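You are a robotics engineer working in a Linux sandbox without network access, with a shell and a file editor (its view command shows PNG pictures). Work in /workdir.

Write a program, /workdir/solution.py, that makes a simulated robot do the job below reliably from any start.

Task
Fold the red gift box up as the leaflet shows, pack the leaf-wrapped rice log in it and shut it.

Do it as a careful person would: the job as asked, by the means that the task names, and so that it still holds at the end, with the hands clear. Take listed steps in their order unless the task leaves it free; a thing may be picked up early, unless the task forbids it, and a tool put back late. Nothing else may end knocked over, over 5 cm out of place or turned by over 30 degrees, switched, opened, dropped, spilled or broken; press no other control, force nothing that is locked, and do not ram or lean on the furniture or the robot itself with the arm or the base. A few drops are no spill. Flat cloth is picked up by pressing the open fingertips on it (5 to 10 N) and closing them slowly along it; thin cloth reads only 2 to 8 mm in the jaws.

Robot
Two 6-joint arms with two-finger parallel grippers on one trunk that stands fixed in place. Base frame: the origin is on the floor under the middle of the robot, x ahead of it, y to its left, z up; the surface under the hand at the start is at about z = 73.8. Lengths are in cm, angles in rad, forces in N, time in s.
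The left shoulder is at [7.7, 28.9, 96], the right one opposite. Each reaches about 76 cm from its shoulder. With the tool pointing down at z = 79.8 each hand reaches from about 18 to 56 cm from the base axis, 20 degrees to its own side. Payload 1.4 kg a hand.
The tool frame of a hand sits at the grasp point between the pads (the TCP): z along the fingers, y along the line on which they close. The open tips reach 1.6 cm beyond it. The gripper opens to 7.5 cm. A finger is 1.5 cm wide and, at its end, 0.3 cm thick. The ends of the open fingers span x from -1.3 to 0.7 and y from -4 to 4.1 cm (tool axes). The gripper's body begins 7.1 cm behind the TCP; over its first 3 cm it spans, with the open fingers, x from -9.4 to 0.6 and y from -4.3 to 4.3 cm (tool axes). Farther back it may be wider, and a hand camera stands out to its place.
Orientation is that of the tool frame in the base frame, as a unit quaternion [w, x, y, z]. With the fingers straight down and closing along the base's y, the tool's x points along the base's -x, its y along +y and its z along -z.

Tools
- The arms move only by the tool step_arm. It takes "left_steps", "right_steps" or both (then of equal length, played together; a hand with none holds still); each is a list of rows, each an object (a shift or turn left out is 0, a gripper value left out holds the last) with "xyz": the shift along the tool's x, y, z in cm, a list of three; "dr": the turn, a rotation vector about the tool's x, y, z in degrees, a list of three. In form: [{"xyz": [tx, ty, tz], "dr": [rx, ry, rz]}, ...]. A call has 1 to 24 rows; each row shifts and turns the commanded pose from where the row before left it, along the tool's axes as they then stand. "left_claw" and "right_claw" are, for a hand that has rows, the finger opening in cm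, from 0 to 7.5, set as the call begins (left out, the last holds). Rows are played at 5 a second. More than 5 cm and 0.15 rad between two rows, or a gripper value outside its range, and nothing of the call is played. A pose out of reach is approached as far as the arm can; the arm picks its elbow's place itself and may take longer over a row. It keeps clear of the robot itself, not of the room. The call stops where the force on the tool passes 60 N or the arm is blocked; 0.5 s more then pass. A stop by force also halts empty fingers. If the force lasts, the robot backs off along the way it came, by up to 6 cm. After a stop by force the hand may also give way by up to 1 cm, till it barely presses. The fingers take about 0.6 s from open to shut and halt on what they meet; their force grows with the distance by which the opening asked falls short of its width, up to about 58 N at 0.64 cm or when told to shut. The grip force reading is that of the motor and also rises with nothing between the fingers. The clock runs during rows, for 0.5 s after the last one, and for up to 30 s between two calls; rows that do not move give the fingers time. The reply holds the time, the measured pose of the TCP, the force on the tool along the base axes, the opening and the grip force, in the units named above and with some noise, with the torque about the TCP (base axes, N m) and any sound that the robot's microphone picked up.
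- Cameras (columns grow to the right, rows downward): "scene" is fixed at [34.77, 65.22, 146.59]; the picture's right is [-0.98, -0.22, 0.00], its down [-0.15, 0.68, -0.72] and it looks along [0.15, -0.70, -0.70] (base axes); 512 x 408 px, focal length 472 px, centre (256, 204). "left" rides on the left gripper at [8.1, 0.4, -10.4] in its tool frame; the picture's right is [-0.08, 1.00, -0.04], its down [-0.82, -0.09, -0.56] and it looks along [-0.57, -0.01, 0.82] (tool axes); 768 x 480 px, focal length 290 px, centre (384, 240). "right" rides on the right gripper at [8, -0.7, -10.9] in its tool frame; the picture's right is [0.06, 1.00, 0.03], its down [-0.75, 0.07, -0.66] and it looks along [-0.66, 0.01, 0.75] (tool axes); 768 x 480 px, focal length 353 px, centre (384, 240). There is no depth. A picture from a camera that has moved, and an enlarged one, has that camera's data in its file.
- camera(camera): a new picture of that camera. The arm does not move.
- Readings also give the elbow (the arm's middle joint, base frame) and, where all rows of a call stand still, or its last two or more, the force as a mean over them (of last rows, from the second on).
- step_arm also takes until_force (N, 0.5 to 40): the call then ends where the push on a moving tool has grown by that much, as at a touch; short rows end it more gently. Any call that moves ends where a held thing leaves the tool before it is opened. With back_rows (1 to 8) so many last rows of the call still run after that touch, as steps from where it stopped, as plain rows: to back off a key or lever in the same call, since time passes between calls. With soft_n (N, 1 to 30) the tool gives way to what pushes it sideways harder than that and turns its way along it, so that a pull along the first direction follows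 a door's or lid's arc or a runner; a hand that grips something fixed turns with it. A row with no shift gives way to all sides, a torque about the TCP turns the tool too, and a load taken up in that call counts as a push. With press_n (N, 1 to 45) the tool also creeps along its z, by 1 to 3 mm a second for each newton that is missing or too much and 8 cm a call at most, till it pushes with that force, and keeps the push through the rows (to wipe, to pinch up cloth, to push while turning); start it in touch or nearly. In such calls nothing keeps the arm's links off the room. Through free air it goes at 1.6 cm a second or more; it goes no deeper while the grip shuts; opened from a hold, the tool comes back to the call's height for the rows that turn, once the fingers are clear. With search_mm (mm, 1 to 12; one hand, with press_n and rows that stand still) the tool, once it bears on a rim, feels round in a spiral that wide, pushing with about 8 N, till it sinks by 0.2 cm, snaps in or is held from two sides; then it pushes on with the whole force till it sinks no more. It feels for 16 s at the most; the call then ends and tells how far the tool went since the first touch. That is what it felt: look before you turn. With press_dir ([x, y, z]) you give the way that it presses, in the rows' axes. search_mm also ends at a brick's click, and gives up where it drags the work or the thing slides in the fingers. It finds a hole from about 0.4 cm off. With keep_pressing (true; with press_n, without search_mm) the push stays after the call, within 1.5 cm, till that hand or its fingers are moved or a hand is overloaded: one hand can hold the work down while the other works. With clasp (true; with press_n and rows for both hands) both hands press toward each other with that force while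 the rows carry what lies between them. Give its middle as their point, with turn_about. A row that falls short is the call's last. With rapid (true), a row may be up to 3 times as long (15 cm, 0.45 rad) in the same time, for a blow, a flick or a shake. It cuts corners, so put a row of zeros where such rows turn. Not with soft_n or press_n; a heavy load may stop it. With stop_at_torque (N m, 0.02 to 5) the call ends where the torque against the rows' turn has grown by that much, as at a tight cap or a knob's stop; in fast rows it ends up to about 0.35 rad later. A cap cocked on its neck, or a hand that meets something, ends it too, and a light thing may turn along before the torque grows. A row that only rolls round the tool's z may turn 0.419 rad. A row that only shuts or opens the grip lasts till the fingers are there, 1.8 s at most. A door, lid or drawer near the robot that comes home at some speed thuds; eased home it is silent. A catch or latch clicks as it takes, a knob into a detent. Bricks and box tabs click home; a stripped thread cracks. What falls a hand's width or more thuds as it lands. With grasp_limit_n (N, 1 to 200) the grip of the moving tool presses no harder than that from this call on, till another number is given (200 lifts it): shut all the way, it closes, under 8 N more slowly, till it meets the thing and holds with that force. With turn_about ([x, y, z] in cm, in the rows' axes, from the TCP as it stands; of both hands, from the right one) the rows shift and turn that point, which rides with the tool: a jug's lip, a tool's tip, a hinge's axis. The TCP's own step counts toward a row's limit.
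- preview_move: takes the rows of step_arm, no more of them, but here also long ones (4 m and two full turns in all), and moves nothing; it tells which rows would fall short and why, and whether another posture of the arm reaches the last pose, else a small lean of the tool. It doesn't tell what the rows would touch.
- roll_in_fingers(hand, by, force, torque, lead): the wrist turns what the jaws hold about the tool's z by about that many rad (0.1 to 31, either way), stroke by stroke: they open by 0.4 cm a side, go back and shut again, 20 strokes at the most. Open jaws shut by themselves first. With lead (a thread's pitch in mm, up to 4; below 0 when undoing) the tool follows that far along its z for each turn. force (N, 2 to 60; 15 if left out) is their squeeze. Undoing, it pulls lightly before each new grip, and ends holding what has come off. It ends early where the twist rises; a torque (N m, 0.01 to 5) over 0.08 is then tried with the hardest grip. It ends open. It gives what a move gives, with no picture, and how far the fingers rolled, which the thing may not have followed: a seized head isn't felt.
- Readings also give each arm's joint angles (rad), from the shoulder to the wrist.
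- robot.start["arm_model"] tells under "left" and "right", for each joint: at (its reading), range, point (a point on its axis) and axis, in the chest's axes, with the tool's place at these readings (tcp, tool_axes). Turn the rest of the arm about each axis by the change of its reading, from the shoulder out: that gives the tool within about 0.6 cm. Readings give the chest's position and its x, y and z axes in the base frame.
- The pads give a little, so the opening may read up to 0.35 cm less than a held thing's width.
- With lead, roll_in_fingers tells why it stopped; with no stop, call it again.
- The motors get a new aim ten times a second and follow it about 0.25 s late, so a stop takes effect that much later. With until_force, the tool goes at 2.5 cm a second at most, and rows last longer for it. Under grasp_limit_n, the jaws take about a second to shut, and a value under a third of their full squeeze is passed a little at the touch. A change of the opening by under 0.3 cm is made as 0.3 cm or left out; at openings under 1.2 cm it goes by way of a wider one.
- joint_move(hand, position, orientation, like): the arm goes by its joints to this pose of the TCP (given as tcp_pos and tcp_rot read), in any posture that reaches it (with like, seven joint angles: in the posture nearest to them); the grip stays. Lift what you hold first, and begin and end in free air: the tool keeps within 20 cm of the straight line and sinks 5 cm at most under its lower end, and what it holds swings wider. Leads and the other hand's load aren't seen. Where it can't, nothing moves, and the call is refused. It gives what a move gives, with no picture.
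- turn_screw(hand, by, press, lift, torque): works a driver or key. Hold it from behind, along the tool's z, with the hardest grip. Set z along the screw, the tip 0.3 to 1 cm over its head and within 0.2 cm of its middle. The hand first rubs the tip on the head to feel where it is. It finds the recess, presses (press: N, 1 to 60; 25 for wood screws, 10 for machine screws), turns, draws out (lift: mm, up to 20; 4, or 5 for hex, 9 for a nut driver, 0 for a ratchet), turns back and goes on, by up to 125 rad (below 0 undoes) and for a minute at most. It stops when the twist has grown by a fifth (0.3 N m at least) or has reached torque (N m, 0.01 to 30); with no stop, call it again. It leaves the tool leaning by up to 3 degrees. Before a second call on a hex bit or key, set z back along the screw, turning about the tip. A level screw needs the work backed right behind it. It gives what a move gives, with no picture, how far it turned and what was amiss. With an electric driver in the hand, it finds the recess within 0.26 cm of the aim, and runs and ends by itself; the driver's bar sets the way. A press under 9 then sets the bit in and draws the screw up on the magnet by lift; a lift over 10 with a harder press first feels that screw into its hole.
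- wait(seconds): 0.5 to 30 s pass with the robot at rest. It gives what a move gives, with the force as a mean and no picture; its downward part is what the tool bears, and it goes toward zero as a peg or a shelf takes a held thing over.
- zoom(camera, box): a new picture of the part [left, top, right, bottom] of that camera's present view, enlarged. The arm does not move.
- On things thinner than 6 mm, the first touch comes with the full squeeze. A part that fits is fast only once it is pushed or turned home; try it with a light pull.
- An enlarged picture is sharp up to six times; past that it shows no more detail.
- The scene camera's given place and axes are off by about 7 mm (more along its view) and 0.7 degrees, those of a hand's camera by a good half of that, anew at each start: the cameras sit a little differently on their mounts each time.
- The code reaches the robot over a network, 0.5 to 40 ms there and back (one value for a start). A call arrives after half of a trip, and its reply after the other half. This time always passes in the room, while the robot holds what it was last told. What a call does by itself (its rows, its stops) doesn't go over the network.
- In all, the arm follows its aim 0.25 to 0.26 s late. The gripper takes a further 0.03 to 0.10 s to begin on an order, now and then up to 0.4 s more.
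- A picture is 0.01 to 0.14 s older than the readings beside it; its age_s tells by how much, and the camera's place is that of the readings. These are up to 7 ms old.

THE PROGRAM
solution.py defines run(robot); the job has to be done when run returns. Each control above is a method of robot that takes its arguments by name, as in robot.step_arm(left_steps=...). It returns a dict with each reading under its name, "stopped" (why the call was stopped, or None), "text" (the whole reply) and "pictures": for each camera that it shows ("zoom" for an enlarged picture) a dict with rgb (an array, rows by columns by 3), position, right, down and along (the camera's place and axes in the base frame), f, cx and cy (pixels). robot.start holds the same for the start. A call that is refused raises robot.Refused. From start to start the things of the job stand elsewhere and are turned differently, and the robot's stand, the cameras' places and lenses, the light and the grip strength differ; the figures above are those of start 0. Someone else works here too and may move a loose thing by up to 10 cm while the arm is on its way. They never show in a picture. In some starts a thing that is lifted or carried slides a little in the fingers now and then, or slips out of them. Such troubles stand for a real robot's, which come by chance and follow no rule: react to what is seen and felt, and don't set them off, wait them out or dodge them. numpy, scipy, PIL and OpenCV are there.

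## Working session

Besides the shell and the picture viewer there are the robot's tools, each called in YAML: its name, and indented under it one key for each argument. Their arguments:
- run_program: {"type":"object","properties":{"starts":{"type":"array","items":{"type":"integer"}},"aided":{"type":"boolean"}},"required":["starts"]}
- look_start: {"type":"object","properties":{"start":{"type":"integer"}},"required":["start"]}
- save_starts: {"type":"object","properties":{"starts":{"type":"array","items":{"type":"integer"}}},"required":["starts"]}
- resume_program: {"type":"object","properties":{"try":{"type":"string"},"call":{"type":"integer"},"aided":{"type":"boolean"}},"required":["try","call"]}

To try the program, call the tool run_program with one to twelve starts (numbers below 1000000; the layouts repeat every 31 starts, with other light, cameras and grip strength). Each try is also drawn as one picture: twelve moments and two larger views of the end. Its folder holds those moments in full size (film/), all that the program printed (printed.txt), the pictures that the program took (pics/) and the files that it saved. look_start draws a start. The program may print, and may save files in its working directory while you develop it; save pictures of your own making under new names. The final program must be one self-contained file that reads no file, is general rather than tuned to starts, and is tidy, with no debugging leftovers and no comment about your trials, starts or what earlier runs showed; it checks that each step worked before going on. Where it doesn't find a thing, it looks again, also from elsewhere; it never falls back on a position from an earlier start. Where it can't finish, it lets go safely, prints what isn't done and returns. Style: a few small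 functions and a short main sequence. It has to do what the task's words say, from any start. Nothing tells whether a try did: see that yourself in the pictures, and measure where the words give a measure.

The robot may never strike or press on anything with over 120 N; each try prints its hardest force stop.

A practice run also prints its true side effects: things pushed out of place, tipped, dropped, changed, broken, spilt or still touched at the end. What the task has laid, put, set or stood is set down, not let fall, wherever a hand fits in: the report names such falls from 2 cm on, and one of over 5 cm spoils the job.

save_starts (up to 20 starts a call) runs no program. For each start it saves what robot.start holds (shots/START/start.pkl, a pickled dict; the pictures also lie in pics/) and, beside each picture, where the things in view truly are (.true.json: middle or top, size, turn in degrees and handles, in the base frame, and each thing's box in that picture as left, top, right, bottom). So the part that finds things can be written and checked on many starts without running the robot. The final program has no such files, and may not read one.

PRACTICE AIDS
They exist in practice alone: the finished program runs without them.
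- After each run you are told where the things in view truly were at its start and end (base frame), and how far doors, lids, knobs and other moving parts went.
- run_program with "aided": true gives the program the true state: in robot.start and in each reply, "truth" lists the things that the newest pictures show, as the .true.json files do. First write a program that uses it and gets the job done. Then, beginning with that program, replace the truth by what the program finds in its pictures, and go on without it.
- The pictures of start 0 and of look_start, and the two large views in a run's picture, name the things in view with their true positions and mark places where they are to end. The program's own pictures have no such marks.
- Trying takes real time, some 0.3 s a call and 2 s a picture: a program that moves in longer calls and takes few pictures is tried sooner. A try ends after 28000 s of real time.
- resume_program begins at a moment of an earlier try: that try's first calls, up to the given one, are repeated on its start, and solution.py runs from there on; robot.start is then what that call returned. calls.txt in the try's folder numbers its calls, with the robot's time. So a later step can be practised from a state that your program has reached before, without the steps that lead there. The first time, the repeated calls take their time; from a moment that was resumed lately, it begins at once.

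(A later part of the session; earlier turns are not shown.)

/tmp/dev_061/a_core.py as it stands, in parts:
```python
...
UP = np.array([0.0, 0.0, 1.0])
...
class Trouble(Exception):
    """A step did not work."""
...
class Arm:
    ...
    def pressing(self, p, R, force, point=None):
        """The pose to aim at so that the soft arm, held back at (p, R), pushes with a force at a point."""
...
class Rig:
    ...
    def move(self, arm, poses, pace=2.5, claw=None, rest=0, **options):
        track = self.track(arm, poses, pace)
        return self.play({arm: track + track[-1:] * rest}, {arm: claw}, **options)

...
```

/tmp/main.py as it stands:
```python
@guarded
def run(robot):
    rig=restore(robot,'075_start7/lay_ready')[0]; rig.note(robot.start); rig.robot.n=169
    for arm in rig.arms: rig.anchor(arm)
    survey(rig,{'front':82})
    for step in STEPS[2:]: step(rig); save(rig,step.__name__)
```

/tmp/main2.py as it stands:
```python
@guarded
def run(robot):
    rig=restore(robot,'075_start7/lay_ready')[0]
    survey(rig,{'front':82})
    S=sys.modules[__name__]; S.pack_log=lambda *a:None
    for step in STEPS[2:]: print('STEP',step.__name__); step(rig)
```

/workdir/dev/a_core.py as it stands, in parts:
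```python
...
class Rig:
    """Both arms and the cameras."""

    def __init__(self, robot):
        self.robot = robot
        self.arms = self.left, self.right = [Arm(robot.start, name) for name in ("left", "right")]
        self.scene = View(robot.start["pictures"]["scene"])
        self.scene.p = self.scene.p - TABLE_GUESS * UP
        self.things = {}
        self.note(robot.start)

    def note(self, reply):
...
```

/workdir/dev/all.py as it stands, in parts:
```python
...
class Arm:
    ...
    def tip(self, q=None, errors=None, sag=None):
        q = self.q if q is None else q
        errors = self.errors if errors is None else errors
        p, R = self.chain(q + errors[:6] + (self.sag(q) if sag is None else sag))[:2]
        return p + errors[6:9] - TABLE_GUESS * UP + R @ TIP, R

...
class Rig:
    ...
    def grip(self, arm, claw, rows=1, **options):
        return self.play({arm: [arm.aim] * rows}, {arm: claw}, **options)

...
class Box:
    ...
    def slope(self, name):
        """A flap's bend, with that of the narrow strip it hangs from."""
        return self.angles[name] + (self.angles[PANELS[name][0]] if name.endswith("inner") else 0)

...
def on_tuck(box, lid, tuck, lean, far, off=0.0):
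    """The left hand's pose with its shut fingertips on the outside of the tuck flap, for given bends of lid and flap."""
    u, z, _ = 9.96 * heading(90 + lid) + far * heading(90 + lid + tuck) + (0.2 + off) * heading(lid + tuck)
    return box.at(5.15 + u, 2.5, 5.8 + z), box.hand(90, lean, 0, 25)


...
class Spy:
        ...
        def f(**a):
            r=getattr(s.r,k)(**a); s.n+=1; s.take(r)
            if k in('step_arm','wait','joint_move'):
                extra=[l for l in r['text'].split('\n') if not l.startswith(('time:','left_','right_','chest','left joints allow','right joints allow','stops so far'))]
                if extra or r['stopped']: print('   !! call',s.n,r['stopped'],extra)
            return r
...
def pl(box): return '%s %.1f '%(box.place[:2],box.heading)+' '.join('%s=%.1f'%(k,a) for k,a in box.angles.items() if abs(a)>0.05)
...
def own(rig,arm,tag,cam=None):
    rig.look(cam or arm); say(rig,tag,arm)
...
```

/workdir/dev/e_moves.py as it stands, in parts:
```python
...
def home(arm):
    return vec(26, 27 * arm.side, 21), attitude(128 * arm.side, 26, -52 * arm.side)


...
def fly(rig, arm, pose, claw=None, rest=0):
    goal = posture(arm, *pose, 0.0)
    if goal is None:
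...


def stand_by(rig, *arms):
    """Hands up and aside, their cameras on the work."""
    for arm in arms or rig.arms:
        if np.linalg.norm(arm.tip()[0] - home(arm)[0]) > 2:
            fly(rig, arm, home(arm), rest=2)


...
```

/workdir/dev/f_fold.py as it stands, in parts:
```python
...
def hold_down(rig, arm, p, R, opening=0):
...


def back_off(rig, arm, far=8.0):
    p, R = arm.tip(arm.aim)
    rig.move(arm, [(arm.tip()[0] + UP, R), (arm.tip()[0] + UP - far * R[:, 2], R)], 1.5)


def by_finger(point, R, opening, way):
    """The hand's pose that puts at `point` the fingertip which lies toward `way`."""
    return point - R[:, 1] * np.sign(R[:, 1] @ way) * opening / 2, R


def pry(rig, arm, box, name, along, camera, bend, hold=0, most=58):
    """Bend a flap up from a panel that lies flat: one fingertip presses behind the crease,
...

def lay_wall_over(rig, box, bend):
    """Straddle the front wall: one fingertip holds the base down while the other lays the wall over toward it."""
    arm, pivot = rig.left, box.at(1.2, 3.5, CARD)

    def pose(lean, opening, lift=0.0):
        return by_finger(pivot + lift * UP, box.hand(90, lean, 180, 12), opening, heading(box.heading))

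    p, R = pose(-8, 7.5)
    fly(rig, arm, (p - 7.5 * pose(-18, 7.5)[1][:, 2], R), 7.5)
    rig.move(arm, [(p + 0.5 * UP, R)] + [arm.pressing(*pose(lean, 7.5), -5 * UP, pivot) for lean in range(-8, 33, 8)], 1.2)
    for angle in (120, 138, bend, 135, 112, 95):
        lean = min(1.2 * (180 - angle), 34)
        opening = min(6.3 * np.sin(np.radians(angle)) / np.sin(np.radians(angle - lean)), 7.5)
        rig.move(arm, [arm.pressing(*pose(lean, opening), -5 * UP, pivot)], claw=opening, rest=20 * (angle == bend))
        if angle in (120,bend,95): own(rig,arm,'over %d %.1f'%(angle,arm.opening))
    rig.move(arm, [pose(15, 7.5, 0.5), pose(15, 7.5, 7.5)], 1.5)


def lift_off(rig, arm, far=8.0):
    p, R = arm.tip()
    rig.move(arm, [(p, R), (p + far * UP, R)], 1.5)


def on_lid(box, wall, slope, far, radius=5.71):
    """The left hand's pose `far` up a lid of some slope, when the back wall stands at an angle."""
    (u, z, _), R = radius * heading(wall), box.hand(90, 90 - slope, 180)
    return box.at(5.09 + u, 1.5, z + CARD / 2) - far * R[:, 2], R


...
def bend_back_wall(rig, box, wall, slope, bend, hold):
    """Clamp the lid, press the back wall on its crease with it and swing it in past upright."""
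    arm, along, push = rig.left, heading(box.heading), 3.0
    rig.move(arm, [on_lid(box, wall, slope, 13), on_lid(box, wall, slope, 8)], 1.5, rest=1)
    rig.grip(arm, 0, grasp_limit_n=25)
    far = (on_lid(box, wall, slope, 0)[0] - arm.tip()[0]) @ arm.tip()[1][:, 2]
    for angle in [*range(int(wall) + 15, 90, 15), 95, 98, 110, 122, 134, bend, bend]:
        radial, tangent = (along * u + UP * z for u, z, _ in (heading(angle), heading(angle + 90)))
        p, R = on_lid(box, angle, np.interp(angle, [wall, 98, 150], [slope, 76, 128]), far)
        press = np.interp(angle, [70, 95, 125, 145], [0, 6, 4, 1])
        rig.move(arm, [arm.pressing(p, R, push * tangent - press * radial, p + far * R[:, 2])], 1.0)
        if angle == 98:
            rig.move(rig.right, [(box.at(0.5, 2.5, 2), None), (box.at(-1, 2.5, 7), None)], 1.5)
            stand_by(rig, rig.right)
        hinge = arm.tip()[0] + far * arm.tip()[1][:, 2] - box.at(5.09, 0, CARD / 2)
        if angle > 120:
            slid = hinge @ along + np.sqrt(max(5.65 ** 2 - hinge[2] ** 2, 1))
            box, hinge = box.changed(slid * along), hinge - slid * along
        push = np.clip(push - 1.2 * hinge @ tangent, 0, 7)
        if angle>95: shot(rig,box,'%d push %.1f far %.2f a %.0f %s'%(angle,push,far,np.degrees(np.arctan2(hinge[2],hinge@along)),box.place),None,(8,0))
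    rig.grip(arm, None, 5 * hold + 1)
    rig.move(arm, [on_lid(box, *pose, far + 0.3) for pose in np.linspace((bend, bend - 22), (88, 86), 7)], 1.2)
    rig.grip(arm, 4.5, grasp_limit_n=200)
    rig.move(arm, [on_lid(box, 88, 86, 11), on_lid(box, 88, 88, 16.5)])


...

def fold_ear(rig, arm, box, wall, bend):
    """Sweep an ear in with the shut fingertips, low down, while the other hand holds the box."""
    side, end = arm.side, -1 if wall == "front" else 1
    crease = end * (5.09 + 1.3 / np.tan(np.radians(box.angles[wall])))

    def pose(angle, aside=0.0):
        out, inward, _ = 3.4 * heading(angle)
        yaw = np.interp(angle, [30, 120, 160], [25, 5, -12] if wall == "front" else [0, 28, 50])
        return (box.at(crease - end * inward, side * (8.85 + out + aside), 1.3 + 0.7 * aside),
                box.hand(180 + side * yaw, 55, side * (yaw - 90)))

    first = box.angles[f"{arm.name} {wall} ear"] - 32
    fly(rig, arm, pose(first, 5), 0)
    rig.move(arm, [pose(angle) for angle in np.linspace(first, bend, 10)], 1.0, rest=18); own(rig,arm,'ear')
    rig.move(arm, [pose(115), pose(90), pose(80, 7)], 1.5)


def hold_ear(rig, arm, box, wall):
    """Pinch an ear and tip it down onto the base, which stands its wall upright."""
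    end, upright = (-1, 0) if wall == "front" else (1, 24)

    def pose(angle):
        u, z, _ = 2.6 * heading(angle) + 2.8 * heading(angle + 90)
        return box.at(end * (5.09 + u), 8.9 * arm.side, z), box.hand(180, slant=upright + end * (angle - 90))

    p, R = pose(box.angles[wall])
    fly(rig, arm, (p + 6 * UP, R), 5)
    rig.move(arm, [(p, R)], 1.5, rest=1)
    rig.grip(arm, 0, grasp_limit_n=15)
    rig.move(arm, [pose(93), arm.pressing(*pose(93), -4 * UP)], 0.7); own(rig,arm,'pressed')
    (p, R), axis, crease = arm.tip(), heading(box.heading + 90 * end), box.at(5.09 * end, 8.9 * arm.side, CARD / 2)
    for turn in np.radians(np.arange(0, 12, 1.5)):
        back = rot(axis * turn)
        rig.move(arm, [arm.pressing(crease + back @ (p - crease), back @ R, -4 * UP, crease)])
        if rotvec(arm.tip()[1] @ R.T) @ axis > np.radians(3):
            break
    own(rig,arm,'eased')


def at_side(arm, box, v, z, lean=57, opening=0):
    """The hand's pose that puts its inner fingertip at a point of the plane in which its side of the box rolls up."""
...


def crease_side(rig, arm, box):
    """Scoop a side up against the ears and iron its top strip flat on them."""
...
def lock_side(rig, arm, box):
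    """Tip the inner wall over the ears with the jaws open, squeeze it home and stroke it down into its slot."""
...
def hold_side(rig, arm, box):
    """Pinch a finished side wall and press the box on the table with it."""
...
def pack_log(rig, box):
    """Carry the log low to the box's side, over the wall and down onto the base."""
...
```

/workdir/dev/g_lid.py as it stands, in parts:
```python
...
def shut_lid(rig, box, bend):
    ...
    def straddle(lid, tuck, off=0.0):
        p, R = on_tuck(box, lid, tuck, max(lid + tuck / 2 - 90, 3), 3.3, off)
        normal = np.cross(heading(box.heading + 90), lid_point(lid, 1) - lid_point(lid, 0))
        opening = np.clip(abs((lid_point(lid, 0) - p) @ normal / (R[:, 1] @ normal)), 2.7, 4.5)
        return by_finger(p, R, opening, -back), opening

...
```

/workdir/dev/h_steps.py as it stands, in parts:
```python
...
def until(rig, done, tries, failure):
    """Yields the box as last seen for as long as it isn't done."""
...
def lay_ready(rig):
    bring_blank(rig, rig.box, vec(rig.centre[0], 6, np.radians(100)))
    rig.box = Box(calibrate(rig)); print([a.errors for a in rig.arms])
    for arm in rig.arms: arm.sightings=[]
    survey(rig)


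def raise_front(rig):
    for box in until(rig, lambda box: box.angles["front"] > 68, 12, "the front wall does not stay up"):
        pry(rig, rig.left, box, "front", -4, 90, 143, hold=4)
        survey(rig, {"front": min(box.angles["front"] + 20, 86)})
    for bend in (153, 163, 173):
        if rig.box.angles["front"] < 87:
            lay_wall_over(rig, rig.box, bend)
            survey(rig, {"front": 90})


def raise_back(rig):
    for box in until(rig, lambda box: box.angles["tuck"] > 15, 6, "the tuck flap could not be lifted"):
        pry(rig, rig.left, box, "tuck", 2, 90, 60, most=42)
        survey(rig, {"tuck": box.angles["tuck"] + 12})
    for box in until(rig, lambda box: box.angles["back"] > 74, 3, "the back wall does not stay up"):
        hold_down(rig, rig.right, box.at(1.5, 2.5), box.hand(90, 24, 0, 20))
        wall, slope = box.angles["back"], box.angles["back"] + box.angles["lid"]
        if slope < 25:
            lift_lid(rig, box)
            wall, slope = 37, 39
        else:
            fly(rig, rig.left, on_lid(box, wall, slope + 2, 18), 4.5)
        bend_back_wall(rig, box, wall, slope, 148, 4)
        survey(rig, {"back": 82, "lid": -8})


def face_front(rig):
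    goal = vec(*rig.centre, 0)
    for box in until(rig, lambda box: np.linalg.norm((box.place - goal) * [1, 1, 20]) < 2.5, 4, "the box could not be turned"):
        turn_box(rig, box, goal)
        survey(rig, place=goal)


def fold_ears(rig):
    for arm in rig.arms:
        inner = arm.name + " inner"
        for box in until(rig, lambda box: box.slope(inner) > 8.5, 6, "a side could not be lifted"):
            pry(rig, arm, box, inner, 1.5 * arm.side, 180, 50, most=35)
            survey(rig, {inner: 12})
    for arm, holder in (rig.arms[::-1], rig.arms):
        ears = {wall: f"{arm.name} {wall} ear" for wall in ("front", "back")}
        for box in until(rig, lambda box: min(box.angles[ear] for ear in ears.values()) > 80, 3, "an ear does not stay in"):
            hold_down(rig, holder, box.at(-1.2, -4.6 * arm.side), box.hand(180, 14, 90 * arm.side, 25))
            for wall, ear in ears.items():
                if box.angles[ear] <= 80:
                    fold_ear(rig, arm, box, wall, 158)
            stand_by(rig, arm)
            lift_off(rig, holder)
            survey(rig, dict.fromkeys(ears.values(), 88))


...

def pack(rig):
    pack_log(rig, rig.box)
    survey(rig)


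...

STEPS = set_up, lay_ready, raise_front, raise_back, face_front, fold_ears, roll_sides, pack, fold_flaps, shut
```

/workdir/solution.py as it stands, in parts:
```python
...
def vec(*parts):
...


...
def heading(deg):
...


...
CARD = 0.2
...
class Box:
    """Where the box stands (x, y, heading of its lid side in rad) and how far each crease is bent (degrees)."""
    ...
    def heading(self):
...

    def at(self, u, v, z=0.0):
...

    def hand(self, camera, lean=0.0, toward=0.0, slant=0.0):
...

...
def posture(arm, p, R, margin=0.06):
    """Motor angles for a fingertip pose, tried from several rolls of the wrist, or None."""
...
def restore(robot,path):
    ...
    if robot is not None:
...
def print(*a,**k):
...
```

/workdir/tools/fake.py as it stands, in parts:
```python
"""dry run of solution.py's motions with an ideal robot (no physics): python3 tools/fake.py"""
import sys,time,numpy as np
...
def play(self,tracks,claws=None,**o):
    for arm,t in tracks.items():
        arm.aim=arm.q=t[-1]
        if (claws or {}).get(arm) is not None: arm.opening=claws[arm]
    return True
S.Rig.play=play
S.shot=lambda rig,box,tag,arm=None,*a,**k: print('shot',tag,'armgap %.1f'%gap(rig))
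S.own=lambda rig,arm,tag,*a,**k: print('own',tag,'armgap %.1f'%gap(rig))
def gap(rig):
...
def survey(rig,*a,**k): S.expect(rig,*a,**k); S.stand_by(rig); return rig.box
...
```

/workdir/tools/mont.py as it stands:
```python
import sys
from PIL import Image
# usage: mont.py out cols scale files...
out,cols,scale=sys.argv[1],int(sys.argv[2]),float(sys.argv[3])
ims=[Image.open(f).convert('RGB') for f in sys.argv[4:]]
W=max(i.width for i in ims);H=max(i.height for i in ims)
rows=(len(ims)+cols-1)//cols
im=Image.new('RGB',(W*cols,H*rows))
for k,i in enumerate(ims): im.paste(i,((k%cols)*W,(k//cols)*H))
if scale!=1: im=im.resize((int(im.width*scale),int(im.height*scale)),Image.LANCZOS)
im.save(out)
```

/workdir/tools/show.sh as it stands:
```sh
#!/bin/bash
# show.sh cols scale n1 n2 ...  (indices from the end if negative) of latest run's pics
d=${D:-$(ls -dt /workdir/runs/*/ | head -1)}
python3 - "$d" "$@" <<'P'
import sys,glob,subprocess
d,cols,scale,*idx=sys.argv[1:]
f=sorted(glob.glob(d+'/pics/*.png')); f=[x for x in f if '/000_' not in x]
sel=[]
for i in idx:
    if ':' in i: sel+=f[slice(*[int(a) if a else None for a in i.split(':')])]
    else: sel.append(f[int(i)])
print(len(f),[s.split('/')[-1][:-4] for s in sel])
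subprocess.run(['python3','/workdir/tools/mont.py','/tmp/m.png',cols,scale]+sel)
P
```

```bash
cd /workdir && cat > /tmp/t2.py <<'E'
import sys; sys.path.insert(0,'/workdir/tools')
from data import *
rig=restore(None,'075_start7/lay_ready')[0]
def pose(box,wall,slope,far,v,cam,slant):
    (u, z, _), R = 5.71 * heading(wall), box.hand(cam, 90 - slope, 180)
    return box.at(5.09 + u, v, z + CARD / 2) - far * R[:, 2], box.hand(cam, 90 - slope, 180,slant)
for arm in rig.arms:
  for pl_ in ((46,8,96),(46,8,104),(39,8,96),(39,8,104)):
    box=Box(vec(*pl_[:2],np.radians(pl_[2])))
    for sl in (0,15,30,45):
        out=[]
        for wall in (37,98,148):
            ok=[s for s in range(20,160,4) if posture(arm,*pose(box,wall,s,8,1.5,90,sl),0.02) is not None]
            out.append((min(ok),max(ok)) if ok else None)
        print(arm.name,pl_,sl,out)
E
python3 /tmp/t2.py; grep -n "def bend_back_wall" -A28 runs/037_start0/solution.py | grep -n "interp\|for angle"; cat runs/037_start0/printed.txt | cut -c1-200 | head -30
```

```text
left (46, 8, 96) 0 [(20, 108), (20, 96), (20, 96)]
left (46, 8, 96) 15 [(20, 124), (20, 112), (20, 108)]
left (46, 8, 96) 30 [(20, 140), (20, 128), (20, 124)]
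left (46, 8, 96) 45 [(20, 156), (20, 148), (24, 140)]
left (46, 8, 104) 0 [(20, 108), (20, 96), (20, 96)]
left (46, 8, 104) 15 [(20, 120), (20, 108), (20, 104)]
left (46, 8, 104) 30 [(20, 132), (20, 120), (20, 116)]
left (46, 8, 104) 45 [(28, 148), (24, 136), (28, 128)]
left (39, 8, 96) 0 [(20, 120), (20, 108), (20, 108)]
left (39, 8, 96) 15 [(20, 132), (20, 120), (20, 116)]
left (39, 8, 96) 30 [(20, 144), (20, 132), (20, 128)]
left (39, 8, 96) 45 [(24, 156), (28, 144), (32, 140)]
left (39, 8, 104) 0 [(20, 116), (20, 108), (20, 104)]
left (39, 8, 104) 15 [(20, 128), (20, 116), (20, 112)]
left (39, 8, 104) 30 [(20, 136), (20, 124), (24, 120)]
left (39, 8, 104) 45 [(48, 144), (40, 136), (36, 128)]
right (46, 8, 96) 0 [(132, 156), (128, 156), (120, 156)]
right (46, 8, 96) 15 [(116, 156), (108, 156), (100, 156)]
right (46, 8, 96) 30 [(104, 156), (96, 156), (84, 156)]
right (46, 8, 96) 45 [(92, 156), (80, 156), (72, 156)]
right (46, 8, 104) 0 [(144, 156), (144, 156), (136, 156)]
right (46, 8, 104) 15 [(116, 156), (112, 156), (100, 156)]
right (46, 8, 104) 30 [(100, 156), (92, 156), (80, 156)]
right (46, 8, 104) 45 [(84, 156), (72, 156), (60, 156)]
right (39, 8, 96) 0 [(116, 156), (108, 156), (100, 156)]
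right (39, 8, 96) 15 [(104, 156), (96, 156), (88, 156)]
right (39, 8, 96) 30 [(96, 156), (88, 156), (76, 156)]
right (39, 8, 96) 45 [(84, 156), (76, 156), (64, 156)]
right (39, 8, 104) 0 [(120, 156), (112, 156), (104, 156)]
right (39, 8, 104) 15 [(104, 156), (96, 156), (88, 156)]
right (39, 8, 104) 30 [(88, 156), (80, 156), (72, 156)]
right (39, 8, 104) 45 [(76, 156), (68, 156), (56, 156)]
7:983-    for angle in [*range(int(wall) + 15, 100, 15), 110, 111, 125, (125 + bend) / 2, bend, bend]:
9:985-        p, R = on_lid(box, angle, np.interp(angle, [wall, 110, 150], [slope, 70, 88]), far)
10:986-        press = np.interp(angle, [70, 100, 125, 145], [0, 4, 4, 1])
19:995-    rig.move(arm, [on_lid(box, angle, 88, far) for angle in np.linspace(bend, 88, 6)], 1.2)
#222 up tip [42.27 18.52 18.76] aim [41.94 17.99 19.64] F [-4.  2. -4.] box [44.1, 11.4, 73.9] 94 t0 F=86 B=76 lid=6 tuck=8 iL=10
#225 off tip [41.24 28.91 13.27] aim [40.89 28.98 13.43] F [ 1. -0.  1.] box [44.0, 11.4, 73.9] 95 t0 F=86 B=36 tuck=18 iL=10
#233 110 push 4.8 far 8.00 r 5.53 a 104 box [44.1, 11.3, 73.9] 95 t0 F=86 B=104 lid=-33 tuck=3 iL=10
#235 111 push 4.9 far 8.00 r 5.53 a 110 box [44.1, 11.3, 73.9] 95 t0 F=86 B=110 lid=-38 tuck=3 iL=10
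#239 125 push 4.7 far 8.00 r 5.91 a 127 box [44.2, 10.3, 73.9] 95 t0 F=86 B=119 lid=-43 tuck=3 iL=10?
#241 136 push 4.1 far 8.00 r 6.21 a 141 box [44.2, 10.3, 73.9] 95 t0 F=86 B=135 lid=-54 tuck=3 iL=10?
#243 148 push 4.3 far 8.00 r 6.36 a 147 box [44.2, 10.3, 73.9] 95 t0 F=86 B=141 lid=-55 tuck=3 eBL=-2 eBR=-2 iL=10?
#245 148 push 4.3 far 8.00 r 6.42 a 148 box [44.2, 10.3, 73.9] 95 t0 F=86 B=142 lid=-56 tuck=3 eBL=-4 eBR=-4 iL=10?
#253 [44.18 10.08] 95.6 box [43.9, 10.8, 73.9] 95 t0 F=86 B=77 lid=-25 tuck=13 iL=10
SAVED b call 253
```

```bash
cd /workdir && python3 - <<'E'
s=open('dev/f_fold.py').read()
s=s.replace('''    (u, z, _), R = radius * heading(wall), box.hand(90, 90 - slope, 180)
    return box.at(5.09 + u, 1.5, z + CARD / 2) - far * R[:, 2], R
''','''    u, z, _ = radius * heading(wall) + far * heading(slope)
    return box.at(5.09 + u, 2.5, z + CARD / 2), box.hand(90, 90 - slope, 180, 26 if radius < 6 else 14)
''')
s=s.replace('''on_lid(box, wall, slope, 8)], 1.5, rest=1)
    rig.grip(arm, 0, grasp_limit_n=25)
    far = (on_lid(box, wall, slope, 0)[0] - arm.tip()[0]) @ arm.tip()[1][:, 2]
''','''on_lid(box, wall, slope, 8.2)], 1.5, rest=1)
    rig.grip(arm, 0, grasp_limit_n=25)
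    p, R = on_lid(box, wall, slope, 0)
    down = (p - on_lid(box, wall, slope, 1)[0]) @ R
    far = (p - arm.tip()[0]) @ R @ down
''')
s=s.replace("[slope, 76, 128]","[slope, 76, 114]").replace("p + far * R[:, 2])], 1.0)","p + far * R @ down)], 1.0)").replace("arm.tip()[0] + far * arm.tip()[1][:, 2] -","arm.tip()[0] + far * arm.tip()[1] @ down -").replace("(bend, bend - 22)","(bend, 110)")
open('dev/f_fold.py','w').write(s)
s=open('dev/h_steps.py').read()
s=s.replace("np.radians(100)","np.radians(96)")
open('dev/h_steps.py','w').write(s)
s=open('tools/fake.py').read()
s=s.replace("arm.opening=claws[arm]\n","arm.opening=claws[arm]\n    g=gap(self)\n    if g<3.5: print('   gap %.1f'%g,[f.name for f in __import__('traceback').extract_stack()[3:-1]])\n")
s=s.replace("print('shot',tag,'armgap %.1f'%gap(rig))","None").replace("print('own',tag,'armgap %.1f'%gap(rig))","None")
open('tools/fake.py','w').write(s)
E
./mk.sh < /tmp/main2.py; python3 tools/fake.py 2>&1 | grep -v pry.*F1 | uniq -c| cut -c1-150; ./mk.sh < /tmp/main.py
```

```text
      1 STEP raise_front
      1 STEP raise_back
      1    gap 2.6 ['raise_back', 'bend_back_wall', 'move']
      1 STEP face_front
      1 STEP fold_ears
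      1 STEP roll_sides
      1 STEP pack
      1 STEP fold_flaps
      1 STEP shut
      1 TROUBLE the left hand cannot reach [51.5  5.5 20.3] [('run', 1516), ('shut', 1408), ('shut_lid', 1259), ('fly', 782)]
      1 cpu 1.2920036315917969
```

```bash
cd /workdir && cat > /tmp/t2.py <<'E'
import sys; sys.path.insert(0,'/workdir/tools')
from data import *
print(pl(restore(None,'059_start0/w')[1]['box']))
for st in ('075_start7/lay_ready','062_start9/set_up'):
  rig=restore(None,st)[0]; arm=rig.left
  for pl_ in ((47,1,-4),(47,1,4),(45,3,0),(38,5,0)):
    box=Box(vec(*pl_[:2],np.radians(pl_[2])))
    out=[]
    for lid,off in ((-25,3),(-5,3),(10,0),(30,0),(85,0)):
        p=on_tuck(box,lid,60,0,3.3,off)[0]
        out.append([next((l for l in range(-21,50,3) if posture(arm,p,box.hand(90,l,0,sl),0.03) is not None),None) for sl in (25,35,45)])
    print(pl_,out)
E
python3 /tmp/t2.py
```

```text
[41.01  4.3 ] -0.1 front=89.5 back=91.1 lid=-7.1 tuck=59.2 left front ear=89.4 left back ear=89.5 left outer=89.5 left top=86.6 left inner=92.6 left wing=97.7 right front ear=89.4 right back ear=89.5 right outer=89.5 right top=87.8 right inner=91.5 right wing=96.1
(47, 1, -4) [[18, 15, 12], [9, 6, 0], [-3, -9, -12], [-12, -18, -21], [-21, -21, -21]]
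(47, 1, 4) [[15, 12, 6], [6, 0, -6], [-6, -15, -21], [-18, -21, -21], [-21, -21, -21]]
(45, 3, 0) [[12, 9, 3], [3, -3, -9], [-9, -15, -21], [-18, -21, -21], [-21, -21, -21]]
(38, 5, 0) [[-3, -6, -12], [-9, -15, -21], [-21, -21, -21], [-21, -21, -21], [-21, -21, -21]]
(47, 1, -4) [[21, 18, 15], [12, 9, 3], [-3, -6, -12], [-12, -15, -21], [-21, -21, -21]]
(47, 1, 4) [[18, 12, 6], [9, 3, -3], [-6, -12, -21], [-15, -21, -21], [-21, -21, -21]]
(45, 3, 0) [[15, 9, 6], [3, 0, -6], [-9, -15, -21], [-18, -21, -21], [-21, -21, -21]]
(38, 5, 0) [[-3, -6, -12], [-9, -12, -18], [-21, -21, -21], [-21, -21, -21], [-21, -21, -21]]
```

```bash
cd /workdir && python3 - <<'E'
s=open('dev/g_lid.py').read()
s=s.replace("max(lid + tuck / 2 - 90, 3), 3.3","max(lid + tuck / 2 - 90, 3, 14 - 0.4 * lid), 3.3")
open('dev/g_lid.py','w').write(s)
s=open('dev/h_steps.py').read()
s=s.replace("goal = vec(*rig.centre, 0)","goal = vec(np.clip(np.polyval(rig.edge, 3) + 8.5, min(rig.centre[0], 41), 46), 3, 0)")
open('dev/h_steps.py','w').write(s)
E
./mk.sh < /tmp/main2.py; python3 tools/fake.py 2>&1 | grep -v pry.*F1 | uniq -c| cut -c1-150; ./mk.sh < /tmp/main.py
```

```text
      1 STEP raise_front
      1 STEP raise_back
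      1    gap 2.6 ['raise_back', 'bend_back_wall', 'move']
      1 STEP face_front
      1 STEP fold_ears
      1 STEP roll_sides
      1 STEP pack
      1 STEP fold_flaps
      1 STEP shut
      1 cpu 1.389056921005249
```

resume_program:
  try: "075_start7"
  call: 169
  aided: true

```text
start 7: the program ran to its end; ended at 858 s after 273 calls; force stops 0; side effects: none; picture: runs/077_start7/film.png
truly, at the start (base frame, cm): red gift box middle [57.2, 23.4, 75.1], turned 79.0 degrees; leaf-wrapped rice log middle [67.1, -1.6, 77.2], turned 101.0 degrees; red gift box inside top [56.8, 23.4, 75.2], turned 79.0 degrees; glass with sweet milk middle [45.4, -50.0, 79.2], turned -34.0 degrees; red gift box tuck flap middle [34.3, 27.9, 75.1], turned to 0.0 degrees (shut 90.0, open 0.0); red gift box left lid wing middle [39.5, 16.3, 75.1], turned to -0.0 degrees (shut 90.0, open 0.0); red gift box lid middle [41.7, 26.5, 75.1], turned to -0.0 degrees (shut 90.0, open 0.0); red gift box back wall middle [49.4, 24.9, 75.1], turned to -0.0 degrees (shut 90.0, open 0.0); filter chamber middle [53.3, -37.3, 77.7], turned -35.0 degrees; red gift box left back ear middle [47.4, 14.0, 75.1], turned to -0.0 degrees (shut 90.0, open 0.0); red gift box right lid wing middle [43.6, 36.6, 75.1], turned to -0.0 degrees (shut 90.0, open 0.0); red gift box right back ear middle [51.7, 35.7, 75.1], turned to -0.0 degrees (shut 90.0, open 0.0); red gift box left outer wall middle [54.8, 11.6, 75.1], turned to 0.0 degrees (shut 90.0, open 0.0); red gift box left wall top middle [54.2, 8.6, 75.1], turned to -0.0 degrees (shut 90.0, open 0.0); red gift box left inner wall middle [53.6, 5.7, 75.1], turned to -0.0 degrees (shut 90.0, open 0.0); red gift box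 right outer wall middle [59.5, 35.1, 75.1], turned to -0.0 degrees (shut 90.0, open 0.0)
truly, at the end (base frame, cm): red gift box middle [44.7, 3.4, 75.1], turned -87.0 degrees; leaf-wrapped rice log middle [65.0, -17.7, 77.2], turned 131.0 degrees; red gift box inside top [45.1, 3.4, 75.2], turned -87.0 degrees; red gift box left front ear middle [40.5, 11.7, 78.2], turned to 99.0 degrees (shut 90.0, open 0.0); red gift box left inner wall middle [43.6, 21.4, 75.5], turned to 10.5 degrees (shut 90.0, open 0.0); red gift box left wall top middle [43.8, 18.4, 75.1], turned to -1.0 degrees (shut 90.0, open 0.0); red gift box left outer wall middle [44.0, 15.3, 75.1], turned to 0.1 degrees (shut 90.0, open 0.0); red gift box right inner wall middle [45.8, -14.5, 75.8], turned to 16.2 degrees (shut 90.0, open 0.0); red gift box right front ear middle [41.5, -6.0, 78.2], turned to 80.4 degrees (shut 90.0, open 0.0); red gift box left back ear middle [48.7, 13.0, 78.5], turned to 78.4 degrees (shut 90.0, open 0.0); red gift box right wall top middle [45.6, -11.6, 75.1], turned to -0.4 degrees (shut 90.0, open 0.0); red gift box front wall middle [38.8, 3.0, 77.8], turned to 74.2 degrees (shut 90.0, open 0.0); filter chamber middle [53.3, -37.3, 77.7], turned -35.0 degrees; glass with sweet milk middle [45.4, -50.0, 79.2], turned -34.0 degrees; red gift box right outer wall middle [45.4, -8.5, 75.1], turned to 0.0 degrees (shut 90.0, open 0.0); red gift box left lid wing middle [55.6, 14.4, 83.7], turned to 0.3 degrees (shut 90.0, open 0.0)
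truly, parts that move: red gift box tuck flap turns from 90 (shut) to 0 (open) degrees: 0 at the start, 0 to 54.9 on the way, 12 at the end; red gift box left lid wing turns from 90 (shut) to 0 (open) degrees: -0 at the start, -0 to 0.3 on the way, 0.3 at the end; red gift box lid turns from 90 (shut) to 0 (open) degrees: -0 at the start, -31.2 to 5.9 on the way, -11.5 at the end; red gift box back wall turns from 90 (shut) to 0 (open) degrees: -0 at the start, -0 to 143.7 on the way, 58.6 at the end; red gift box left back ear turns from 90 (shut) to 0 (open) degrees: -0 at the start, -6.5 to 138.3 on the way, 78.4 at the end; red gift box right lid wing turns from 90 (shut) to 0 (open) degrees: -0 at the start, -0 to 0.1 on the way, 0.1 at the end; red gift box right back ear turns from 90 (shut) to 0 (open) degrees: -0 at the start, -6.5 to 143.2 on the way, 84 at the end; red gift box left outer wall turns from 90 (shut) to 0 (open) degrees: 0 at the start, -1.2 to 0.2 on the way, 0.1 at the end
```

```bash
cd /workdir; cat $(ls -dt runs/*/ | head -1)log.txt | sed 's/tip \[.*\] aim \[[^]]*\]//' | cut -c1-200
```

```text
#174 survey [44.85  7.22] 95.0 box [45.2, 7.1, 75.1] 95 t0 F=82
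#178 over 120 5.4  F [ 0. -2.  9.] box [45.1, 8.1, 75.1] 94 t0 F=107
#181 over 153 3.2  F [-0. -2.  6.] box [45.0, 9.0, 75.1] 94 t0 F=120
#185 over 95 7.2  F [-2.  0.  6.] box [45.0, 9.0, 75.1] 94 t0 F=82
#190 survey [44.68  9.16] 93.7 box [45.0, 9.0, 75.1] 94 t0 
#194 over 120 5.4  F [ 0. -1.  9.] box [44.8, 10.5, 75.1] 93 t0 F=103
#197 over 163 3.0  F [-2.  0.  5.] box [44.7, 12.1, 75.1] 92 t0 F=104
#201 over 95 7.2  F [-0.  1.  7.] box [44.7, 12.1, 75.1] 92 t0 F=82
#206 survey [44.33 12.27] 91.5 box [44.7, 12.1, 75.1] 92 t0 
#210 over 120 5.5  F [-1. -1.  8.] box [44.6, 12.9, 75.1] 92 t0 F=110
#213 over 173 2.9  F [-1. -1.  4.] box [44.6, 14.3, 75.1] 91 t0 F=101
#217 over 95 7.1  F [-1.  1.  6.] box [44.6, 14.4, 75.1] 91 t0 F=82
#222 survey [44.29 14.56] 90.7 box [44.6, 14.4, 75.1] 91 t0 
SAVED raise_front call 222
   pry tuck 0 60 |6.93 -0.96 t-0.5 F24 g4 |2.70 -0.33 t39.4 F5 g0 |0.00 2.04 t23.1 F0 g0 
#234 survey [44.24 14.75] 90.8 box [44.6, 14.6, 75.1] 91 t0 
   pry tuck 0 60 |6.84 -1.05 t-0.5 F24 g5 |3.09 -0.57 t39.7 F8 g0 |1.29 1.39 t23.0 F-2 g0 
#246 survey [44.2  14.96] 91.0 box [44.5, 14.9, 75.1] 91 t0 tuck=2
   pry tuck 2 60 |6.45 -0.73 t-0.5 F24 g5 |4.11 -0.34 t40.8 F11 g0 |1.65 1.29 t23.4 F-0 g0 
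#258 survey [44.18 15.17] 91.3 box [44.5, 15.2, 75.1] 92 t0 F=81 tuck=12
   pry tuck 12 60 |5.58 -0.44 t-0.6 F7 g2 |4.59 -0.12 t42.1 F10 g8 |4.26 0.52 t24.9 F4 g5 
#269 survey [44.24 14.93] 91.3 box [44.5, 14.9, 75.1] 92 t0 tuck=25
#277 up  F [-2.  1. -6.] box [44.5, 15.1, 75.1] 92 t0 B=75 lid=6 tuck=9
#280 off  F [-2. -2. -1.] box [44.5, 15.1, 75.1] 92 t0 B=35 tuck=18
#290 98 push 3.8 far 8.13 a 97 [44.24 14.93  1.59] box [44.7, 15.0, 75.1] 92 t0 B=97 lid=-20 tuck=2
#292 110 push 3.1 far 8.13 a 116 [44.24 14.93  1.59] box [44.6, 14.9, 75.1] 92 t0 B=116 lid=-31
#294 122 push 2.7 far 8.13 a 125 [44.24 15.1   1.59] box [44.6, 14.9, 75.1] 92 t0 B=124 lid=-30
#296 134 push 2.9 far 8.13 a 133 [44.24 14.96  1.59] box [44.6, 14.9, 75.1] 92 t0 B=132 lid=-29
#298 148 push 3.4 far 8.13 a 143 [44.24 14.85  1.59] box [44.6, 14.9, 75.1] 92 t0 B=141 lid=-27 eBL=-3 eBR=-3
#300 148 push 3.7 far 8.13 a 146 [44.24 14.74  1.59] box [44.6, 14.9, 75.1] 92 t0 B=144 lid=-29 eBL=-6 eBR=-6
#308 survey [44.45 15.39] 91.8 box [44.6, 15.3, 75.1] 92 t0 B=80 lid=-10 tuck=12
SAVED raise_back call 308
#318 survey [43.66  3.16] 0.2 box [44.3, 2.9, 75.1] 1 t0 F=82 B=76? lid=-11?
SAVED face_front call 318
   pry left inner 0 50 |6.78 -0.69 t-0.6 F24 g4 |5.10 0.01 t35.1 F10 g6 |3.78 1.10 t23.3 F3 g0 
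#330 survey [43.67  3.1 ] 0.3 box [44.3, 2.9, 75.1] 1 t0 iL=10
   pry right inner 0 50 |7.11 -0.91 t-1.1 F24 g5 |5.01 -0.54 t34.2 F12 g0 |2.19 1.10 t21.6 F-0 g0 
#342 survey [43.72  2.7 ] 0.3 box [44.3, 2.5, 75.1] 1 t0 B=73? iR=4
   pry right inner 2 50 |7.08 -1.01 t-1.2 F24 g6 |5.07 0.18 t35.6 F13 g8 |3.87 0.67 t23.0 F4 g4 
#354 survey [43.7   3.29] 0.4 box [44.3, 3.1, 75.1] 1 t0 B=72? iR=16
#360 ear  F [-0. -3.  4.] box [44.5, 3.3, 75.1] 3 t0 F=77 B=64 eFR=136 eBR=-5
#365 ear  F [ 0. -1. -1.] box [44.5, 3.3, 75.1] 3 t0 B=54 eFR=96 eBR=117
#372 survey [43.92  3.47] 2.2 box [44.5, 3.3, 75.1] 3 t0 B=58? eFR=80 eBR=66?
#378 ear  F [ 1. -1.  0.] box [44.6, 3.3, 75.1] 3 t0 B=47 eFR=89 eBR=134
#385 survey [43.99  3.52] 2.6 box [44.6, 3.3, 75.1] 3 t0 B=58? eFR=80 eBR=77?
#391 ear  F [ 1. -1. -1.] box [44.6, 3.4, 75.1] 3 t0 F=76 B=50 eFR=89 eBR=143
#398 survey [44.05  3.56] 2.9 box [44.7, 3.4, 75.1] 3 t0 B=58? eFR=80 eBR=84?
#404 ear  F [-1.  0.  1.] box [44.7, 3.4, 75.1] 3 t0 F=75 B=59 eFL=172
#409 ear  F [ 0.  0. -1.] box [44.7, 3.4, 75.1] 3 t0 F=74 B=58 eFL=99 eBL=138
#416 survey [44.09  3.49] 2.9 box [44.7, 3.4, 75.1] 3 t0 B=59? eBL=78
#422 ear  F [ 1.  0. -1.] box [44.7, 3.4, 75.1] 3 t0 B=53 lid=-12? eBL=131
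#429 survey [44.1  3.5] 2.9 box [44.7, 3.4, 75.1] 3 t0 B=59? eBL=78
#435 ear  F [ 0.  1. -1.] box [44.7, 3.4, 75.1] 3 t0 B=54 eBL=128
#442 survey [44.09  3.5 ] 2.9 box [44.7, 3.4, 75.1] 3 t0 B=59? eBL=78
TROUBLE an ear does not stay in [('run', 1516), ('fold_ears', 1347), ('until', 1286)]
```

```bash
cd /workdir
grep " ear " runs/077_start7/log.txt | cut -c1-200; head -3 runs/077_start7/calls.txt | cut -c1-200; sed -n 168,172p runs/077_start7/calls.txt | cut -c1-120; tools/show.sh 3 0.55 -22 -21 -17 -13 -12 -4
```

```text
#360 ear tip [41.66 -2.9   1.87] aim [39.54 -2.19  1.23] F [-0. -3.  4.] box [44.5, 3.3, 75.1] 3 t0 F=77 B=64 eFR=136 eBR=-5
#365 ear tip [47.2  -2.37  0.44] aim [47.78 -2.22  1.42] F [ 0. -1. -1.] box [44.5, 3.3, 75.1] 3 t0 B=54 eFR=96 eBR=117
#378 ear tip [47.87 -2.16  0.38] aim [48.53 -1.89  1.38] F [ 1. -1.  0.] box [44.6, 3.3, 75.1] 3 t0 B=47 eFR=89 eBR=134
#391 ear tip [48.04 -2.07  0.41] aim [48.69 -1.78  1.51] F [ 1. -1. -1.] box [44.6, 3.4, 75.1] 3 t0 F=76 B=50 eFR=89 eBR=143
#404 ear tip [39.64  8.88  1.32] aim [39.52  8.81  1.23] F [-1.  0.  1.] box [44.7, 3.4, 75.1] 3 t0 F=75 B=59 eFL=172
#409 ear tip [47.24  9.46  0.64] aim [48.13  9.34  1.31] F [ 0.  0. -1.] box [44.7, 3.4, 75.1] 3 t0 F=74 B=58 eFL=99 eBL=138
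#422 ear tip [47.25  9.34  0.6 ] aim [48.18  9.27  1.33] F [ 1.  0. -1.] box [44.7, 3.4, 75.1] 3 t0 B=53 lid=-12? eBL=131
#435 ear tip [47.15  9.35  0.56] aim [48.19  9.28  1.33] F [ 0.  1. -1.] box [44.7, 3.4, 75.1] 3 t0 B=54 eBL=128
TROUBLE an ear does not stay in [('run', 1516), ('fold_ears', 1347), ('until', 1286)]
1 1.4 s step_arm
2 1.4 s camera
3 1.6 s zoom
168 323.3 s camera
169 323.3 s zoom
170 324.1 s joint_move
171 324.8 s joint_move
172 324.8 s camera
83 ['422_zoom', '429_right', '442_right', '456_left', '462_left', '489_left']
```

View /tmp/m.png

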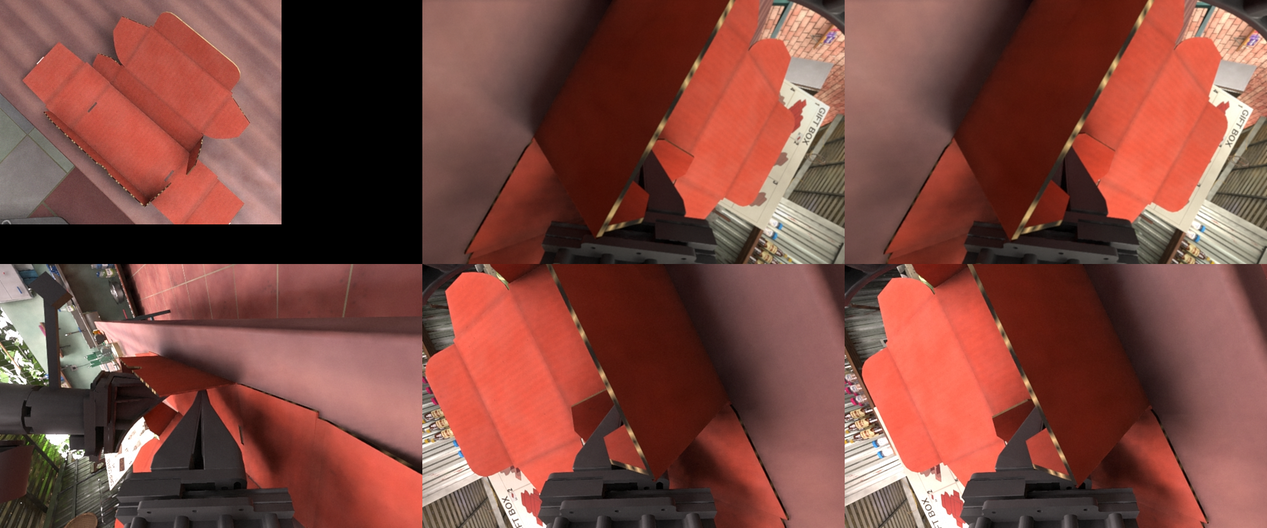

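```bash
cd /workdir && python3 - <<'E'
s=open('dev/f_fold.py').read()
a=s.index('def lay_wall_over'); b=s.index('def lift_off')
s=s[:a]+'''def lay_wall_over(rig, box, bend):
    """Hold the base with the left hand and press the front wall down toward it with the right."""
    arm, R = rig.right, box.hand(90, 48, 0, 14)

    def on_wall(angle, off=0.25):
        u, z, _ = 4.0 * heading(angle) + off * heading(angle - 90)
        return box.at(-5.09 - u, 1.5, z + CARD / 2), R

    hold_down(rig, rig.left, box.at(2.8, 2.5), box.hand(90, 22, 180, 10))
    fly(rig, arm, on_wall(box.angles["front"], 2), 0)
    way = [on_wall(angle) for angle in np.linspace(box.angles["front"], bend, 8)]
    rig.move(arm, way + [arm.pressing(*way[-1], -3 * UP)], 1.0, rest=20); own(rig,arm,'over %d'%bend,rig.left)
    rig.move(arm, way[::-1] + [on_wall(85, 3)], 1.5)
    lift_off(rig, rig.left)


'''+s[b:]
a=s.index('def fold_ear'); b=s.index('def hold_ear')
s=s[:a]+'''def fold_ear(rig, arm, box, wall, bend, hold):
    """Sweep an ear in with the shut fingertips, low down, while the other hand holds the box."""
    side, end = arm.side, -1 if wall == "front" else 1

    def pose(angle, aside=0.0):
        out, inward, _ = 3.3 * heading(angle) + 0.5 * heading(angle - 90)
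        u, z, _ = 1.4 * heading(box.angles[wall]) + max(inward, 0) * heading(box.angles[wall] + 90)
        yaw, lean = (np.interp(angle, [30, 120, 160], part) for part in (
            ([25, 8, 2], [55, 55, 48]) if wall == "front" else ([0, 28, 50], [55, 53, 48])))
        return (box.at(end * (5.09 + u - min(inward, 0)), side * (8.85 + out + aside), z + 0.7 * aside),
                box.hand(180 + side * yaw, lean, side * (yaw - 90)))

    first = box.angles[f"{arm.name} {wall} ear"] - 25
    fly(rig, arm, pose(first, 5), 0)
    way = [pose(angle) for angle in np.linspace(first, bend, 10)]
    rig.move(arm, way + [arm.pressing(*way[-1], 1.2 * end * heading(box.heading))], 1.0, rest=5 * hold); own(rig,arm,'ear %s'%(way[-1][0]-arm.tip()[0]))
    rig.move(arm, [pose(115), pose(90), pose(80, 7)], 1.5)


'''+s[b:]
a=s.index('def back_off'); b=s.index('def by_finger')
s=s[:a]+s[b:]
open('dev/f_fold.py','w').write(s)

s=open('dev/h_steps.py').read()
s=s.replace("for bend in (153, 163, 173):","for bend in (156, 166, 176):").replace('box.angles["tuck"] > 15, 6','box.angles["tuck"] > 10, 10')
a=s.index('def fold_ears'); b=s.index('def pack(')
s=s[:a]+'''def lift_sides(rig):
    for arm in rig.arms:
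        inner = arm.name + " inner"
        for box in until(rig, lambda box: box.slope(inner) > 8.5, 10, "a side could not be lifted"):
            pry(rig, arm, box, inner, 1.5 * arm.side, 180, 50, most=35)
            survey(rig, {inner: 12})


def release(rig, arm):
    rig.holder = None
    rig.grip(arm, 4, grasp_limit_n=200)
    lift_off(rig, arm)


def fold_ears(rig, arm):
    """Fold a side's two ears in, while the other hand holds the box."""
    for bend, hold in ((165, 2), (172, 5), (178, 8), (None, None)):
        loose = [wall for wall in ("back", "front") if rig.box.angles[f"{arm.name} {wall} ear"] < (86 if bend else 78)]
        if not loose:
            return
        if not bend:
            raise Trouble("an ear does not stay in")
        for wall in loose:
            fold_ear(rig, arm, rig.box, wall, bend, hold)
        survey(rig, {f"{arm.name} {wall} ear": 92 for wall in loose})


def locked(box, arm):
    return box.angles[arm.name + " outer"] > 84 and box.slope(arm.name + " inner") > 172


def roll_side(rig, arm):
    rolled = {f"{arm.name} {part}": 90 for part in ("outer", "top", "inner")}
    for _ in until(rig, lambda box: locked(box, arm), 3, "a side does not lock"):
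        flat = rig.box.angles[arm.name + " outer"] < 35
        if flat:
            fold_ears(rig, arm)
        if arm is rig.left:
            hold_ear(rig, arm, rig.box, "front")
            rig.grip(arm, 3, grasp_limit_n=200)
            lift_off(rig, arm, 6)
        if flat:
            crease_side(rig, arm, rig.box)
        else:
            fly(rig, arm, at_side(arm, rig.box, 16, 9.3, 55, 5.6), 5.6)
        lock_side(rig, arm, rig.box)
        survey(rig, rolled)
    release(rig, rig.holder)


def hold_back_wall(rig):
    for box in until(rig, lambda box: box.angles["right back ear"] > 58, 3, "an ear does not stay in"):
        hold_down(rig, rig.left, box.at(-1.2, 4.6), box.hand(180, 14, -90, 25))
        fold_ear(rig, rig.right, box, "back", 160, 3)
        lift_off(rig, rig.left)
        survey(rig, {"right back ear": 80, "back": box.angles["back"]})
    hold_ear(rig, rig.right, rig.box, "back")
    rig.holder = rig.right
    survey(rig, {"back": 89, "right back ear": 90})


def roll_left(rig):
    roll_side(rig, rig.left)


def roll_right(rig):
    stand_by(rig)
    hold_side(rig, rig.left, rig.box)
    rig.holder = rig.left
    survey(rig, {"right back ear": 85})
    roll_side(rig, rig.right)


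'''+s[b:]
s=s.replace("fold_ears, roll_sides,","lift_sides, hold_back_wall, roll_left, roll_right,")
s=s.replace('''def pack(rig):
    pack_log(rig, rig.box)''','''def pack(rig):
    pack_log(rig, survey(rig))''')
open('dev/h_steps.py','w').write(s)
s=open('dev/e_moves.py').read()
s=s.replace("        if np.linalg.norm(arm.tip()[0] - home(arm)[0]) > 2:","        if arm is not rig.holder and np.linalg.norm(arm.tip()[0] - home(arm)[0]) > 2:")
open('dev/e_moves.py','w').write(s)
s=open('dev/a_core.py').read()
s=s.replace('''    """Both arms and the cameras."""
''','''    """Both arms and the cameras."""
    holder = None
''')
open('dev/a_core.py','w').write(s)
E
./mk.sh < /tmp/main2.py; python3 tools/fake.py 2>&1 | grep -v pry.*F1 | uniq -c| cut -c1-150; ./mk.sh < /tmp/main.py
```

```text
      1 STEP raise_front
      1 STEP raise_back
      1    gap 2.6 ['raise_back', 'bend_back_wall', 'move']
      1 STEP face_front
      1 STEP lift_sides
      1 STEP hold_back_wall
      1 STEP roll_left
      1 STEP roll_right
      1 STEP pack
      1 STEP fold_flaps
      1 STEP shut
      1 cpu 1.4127516746520996
```

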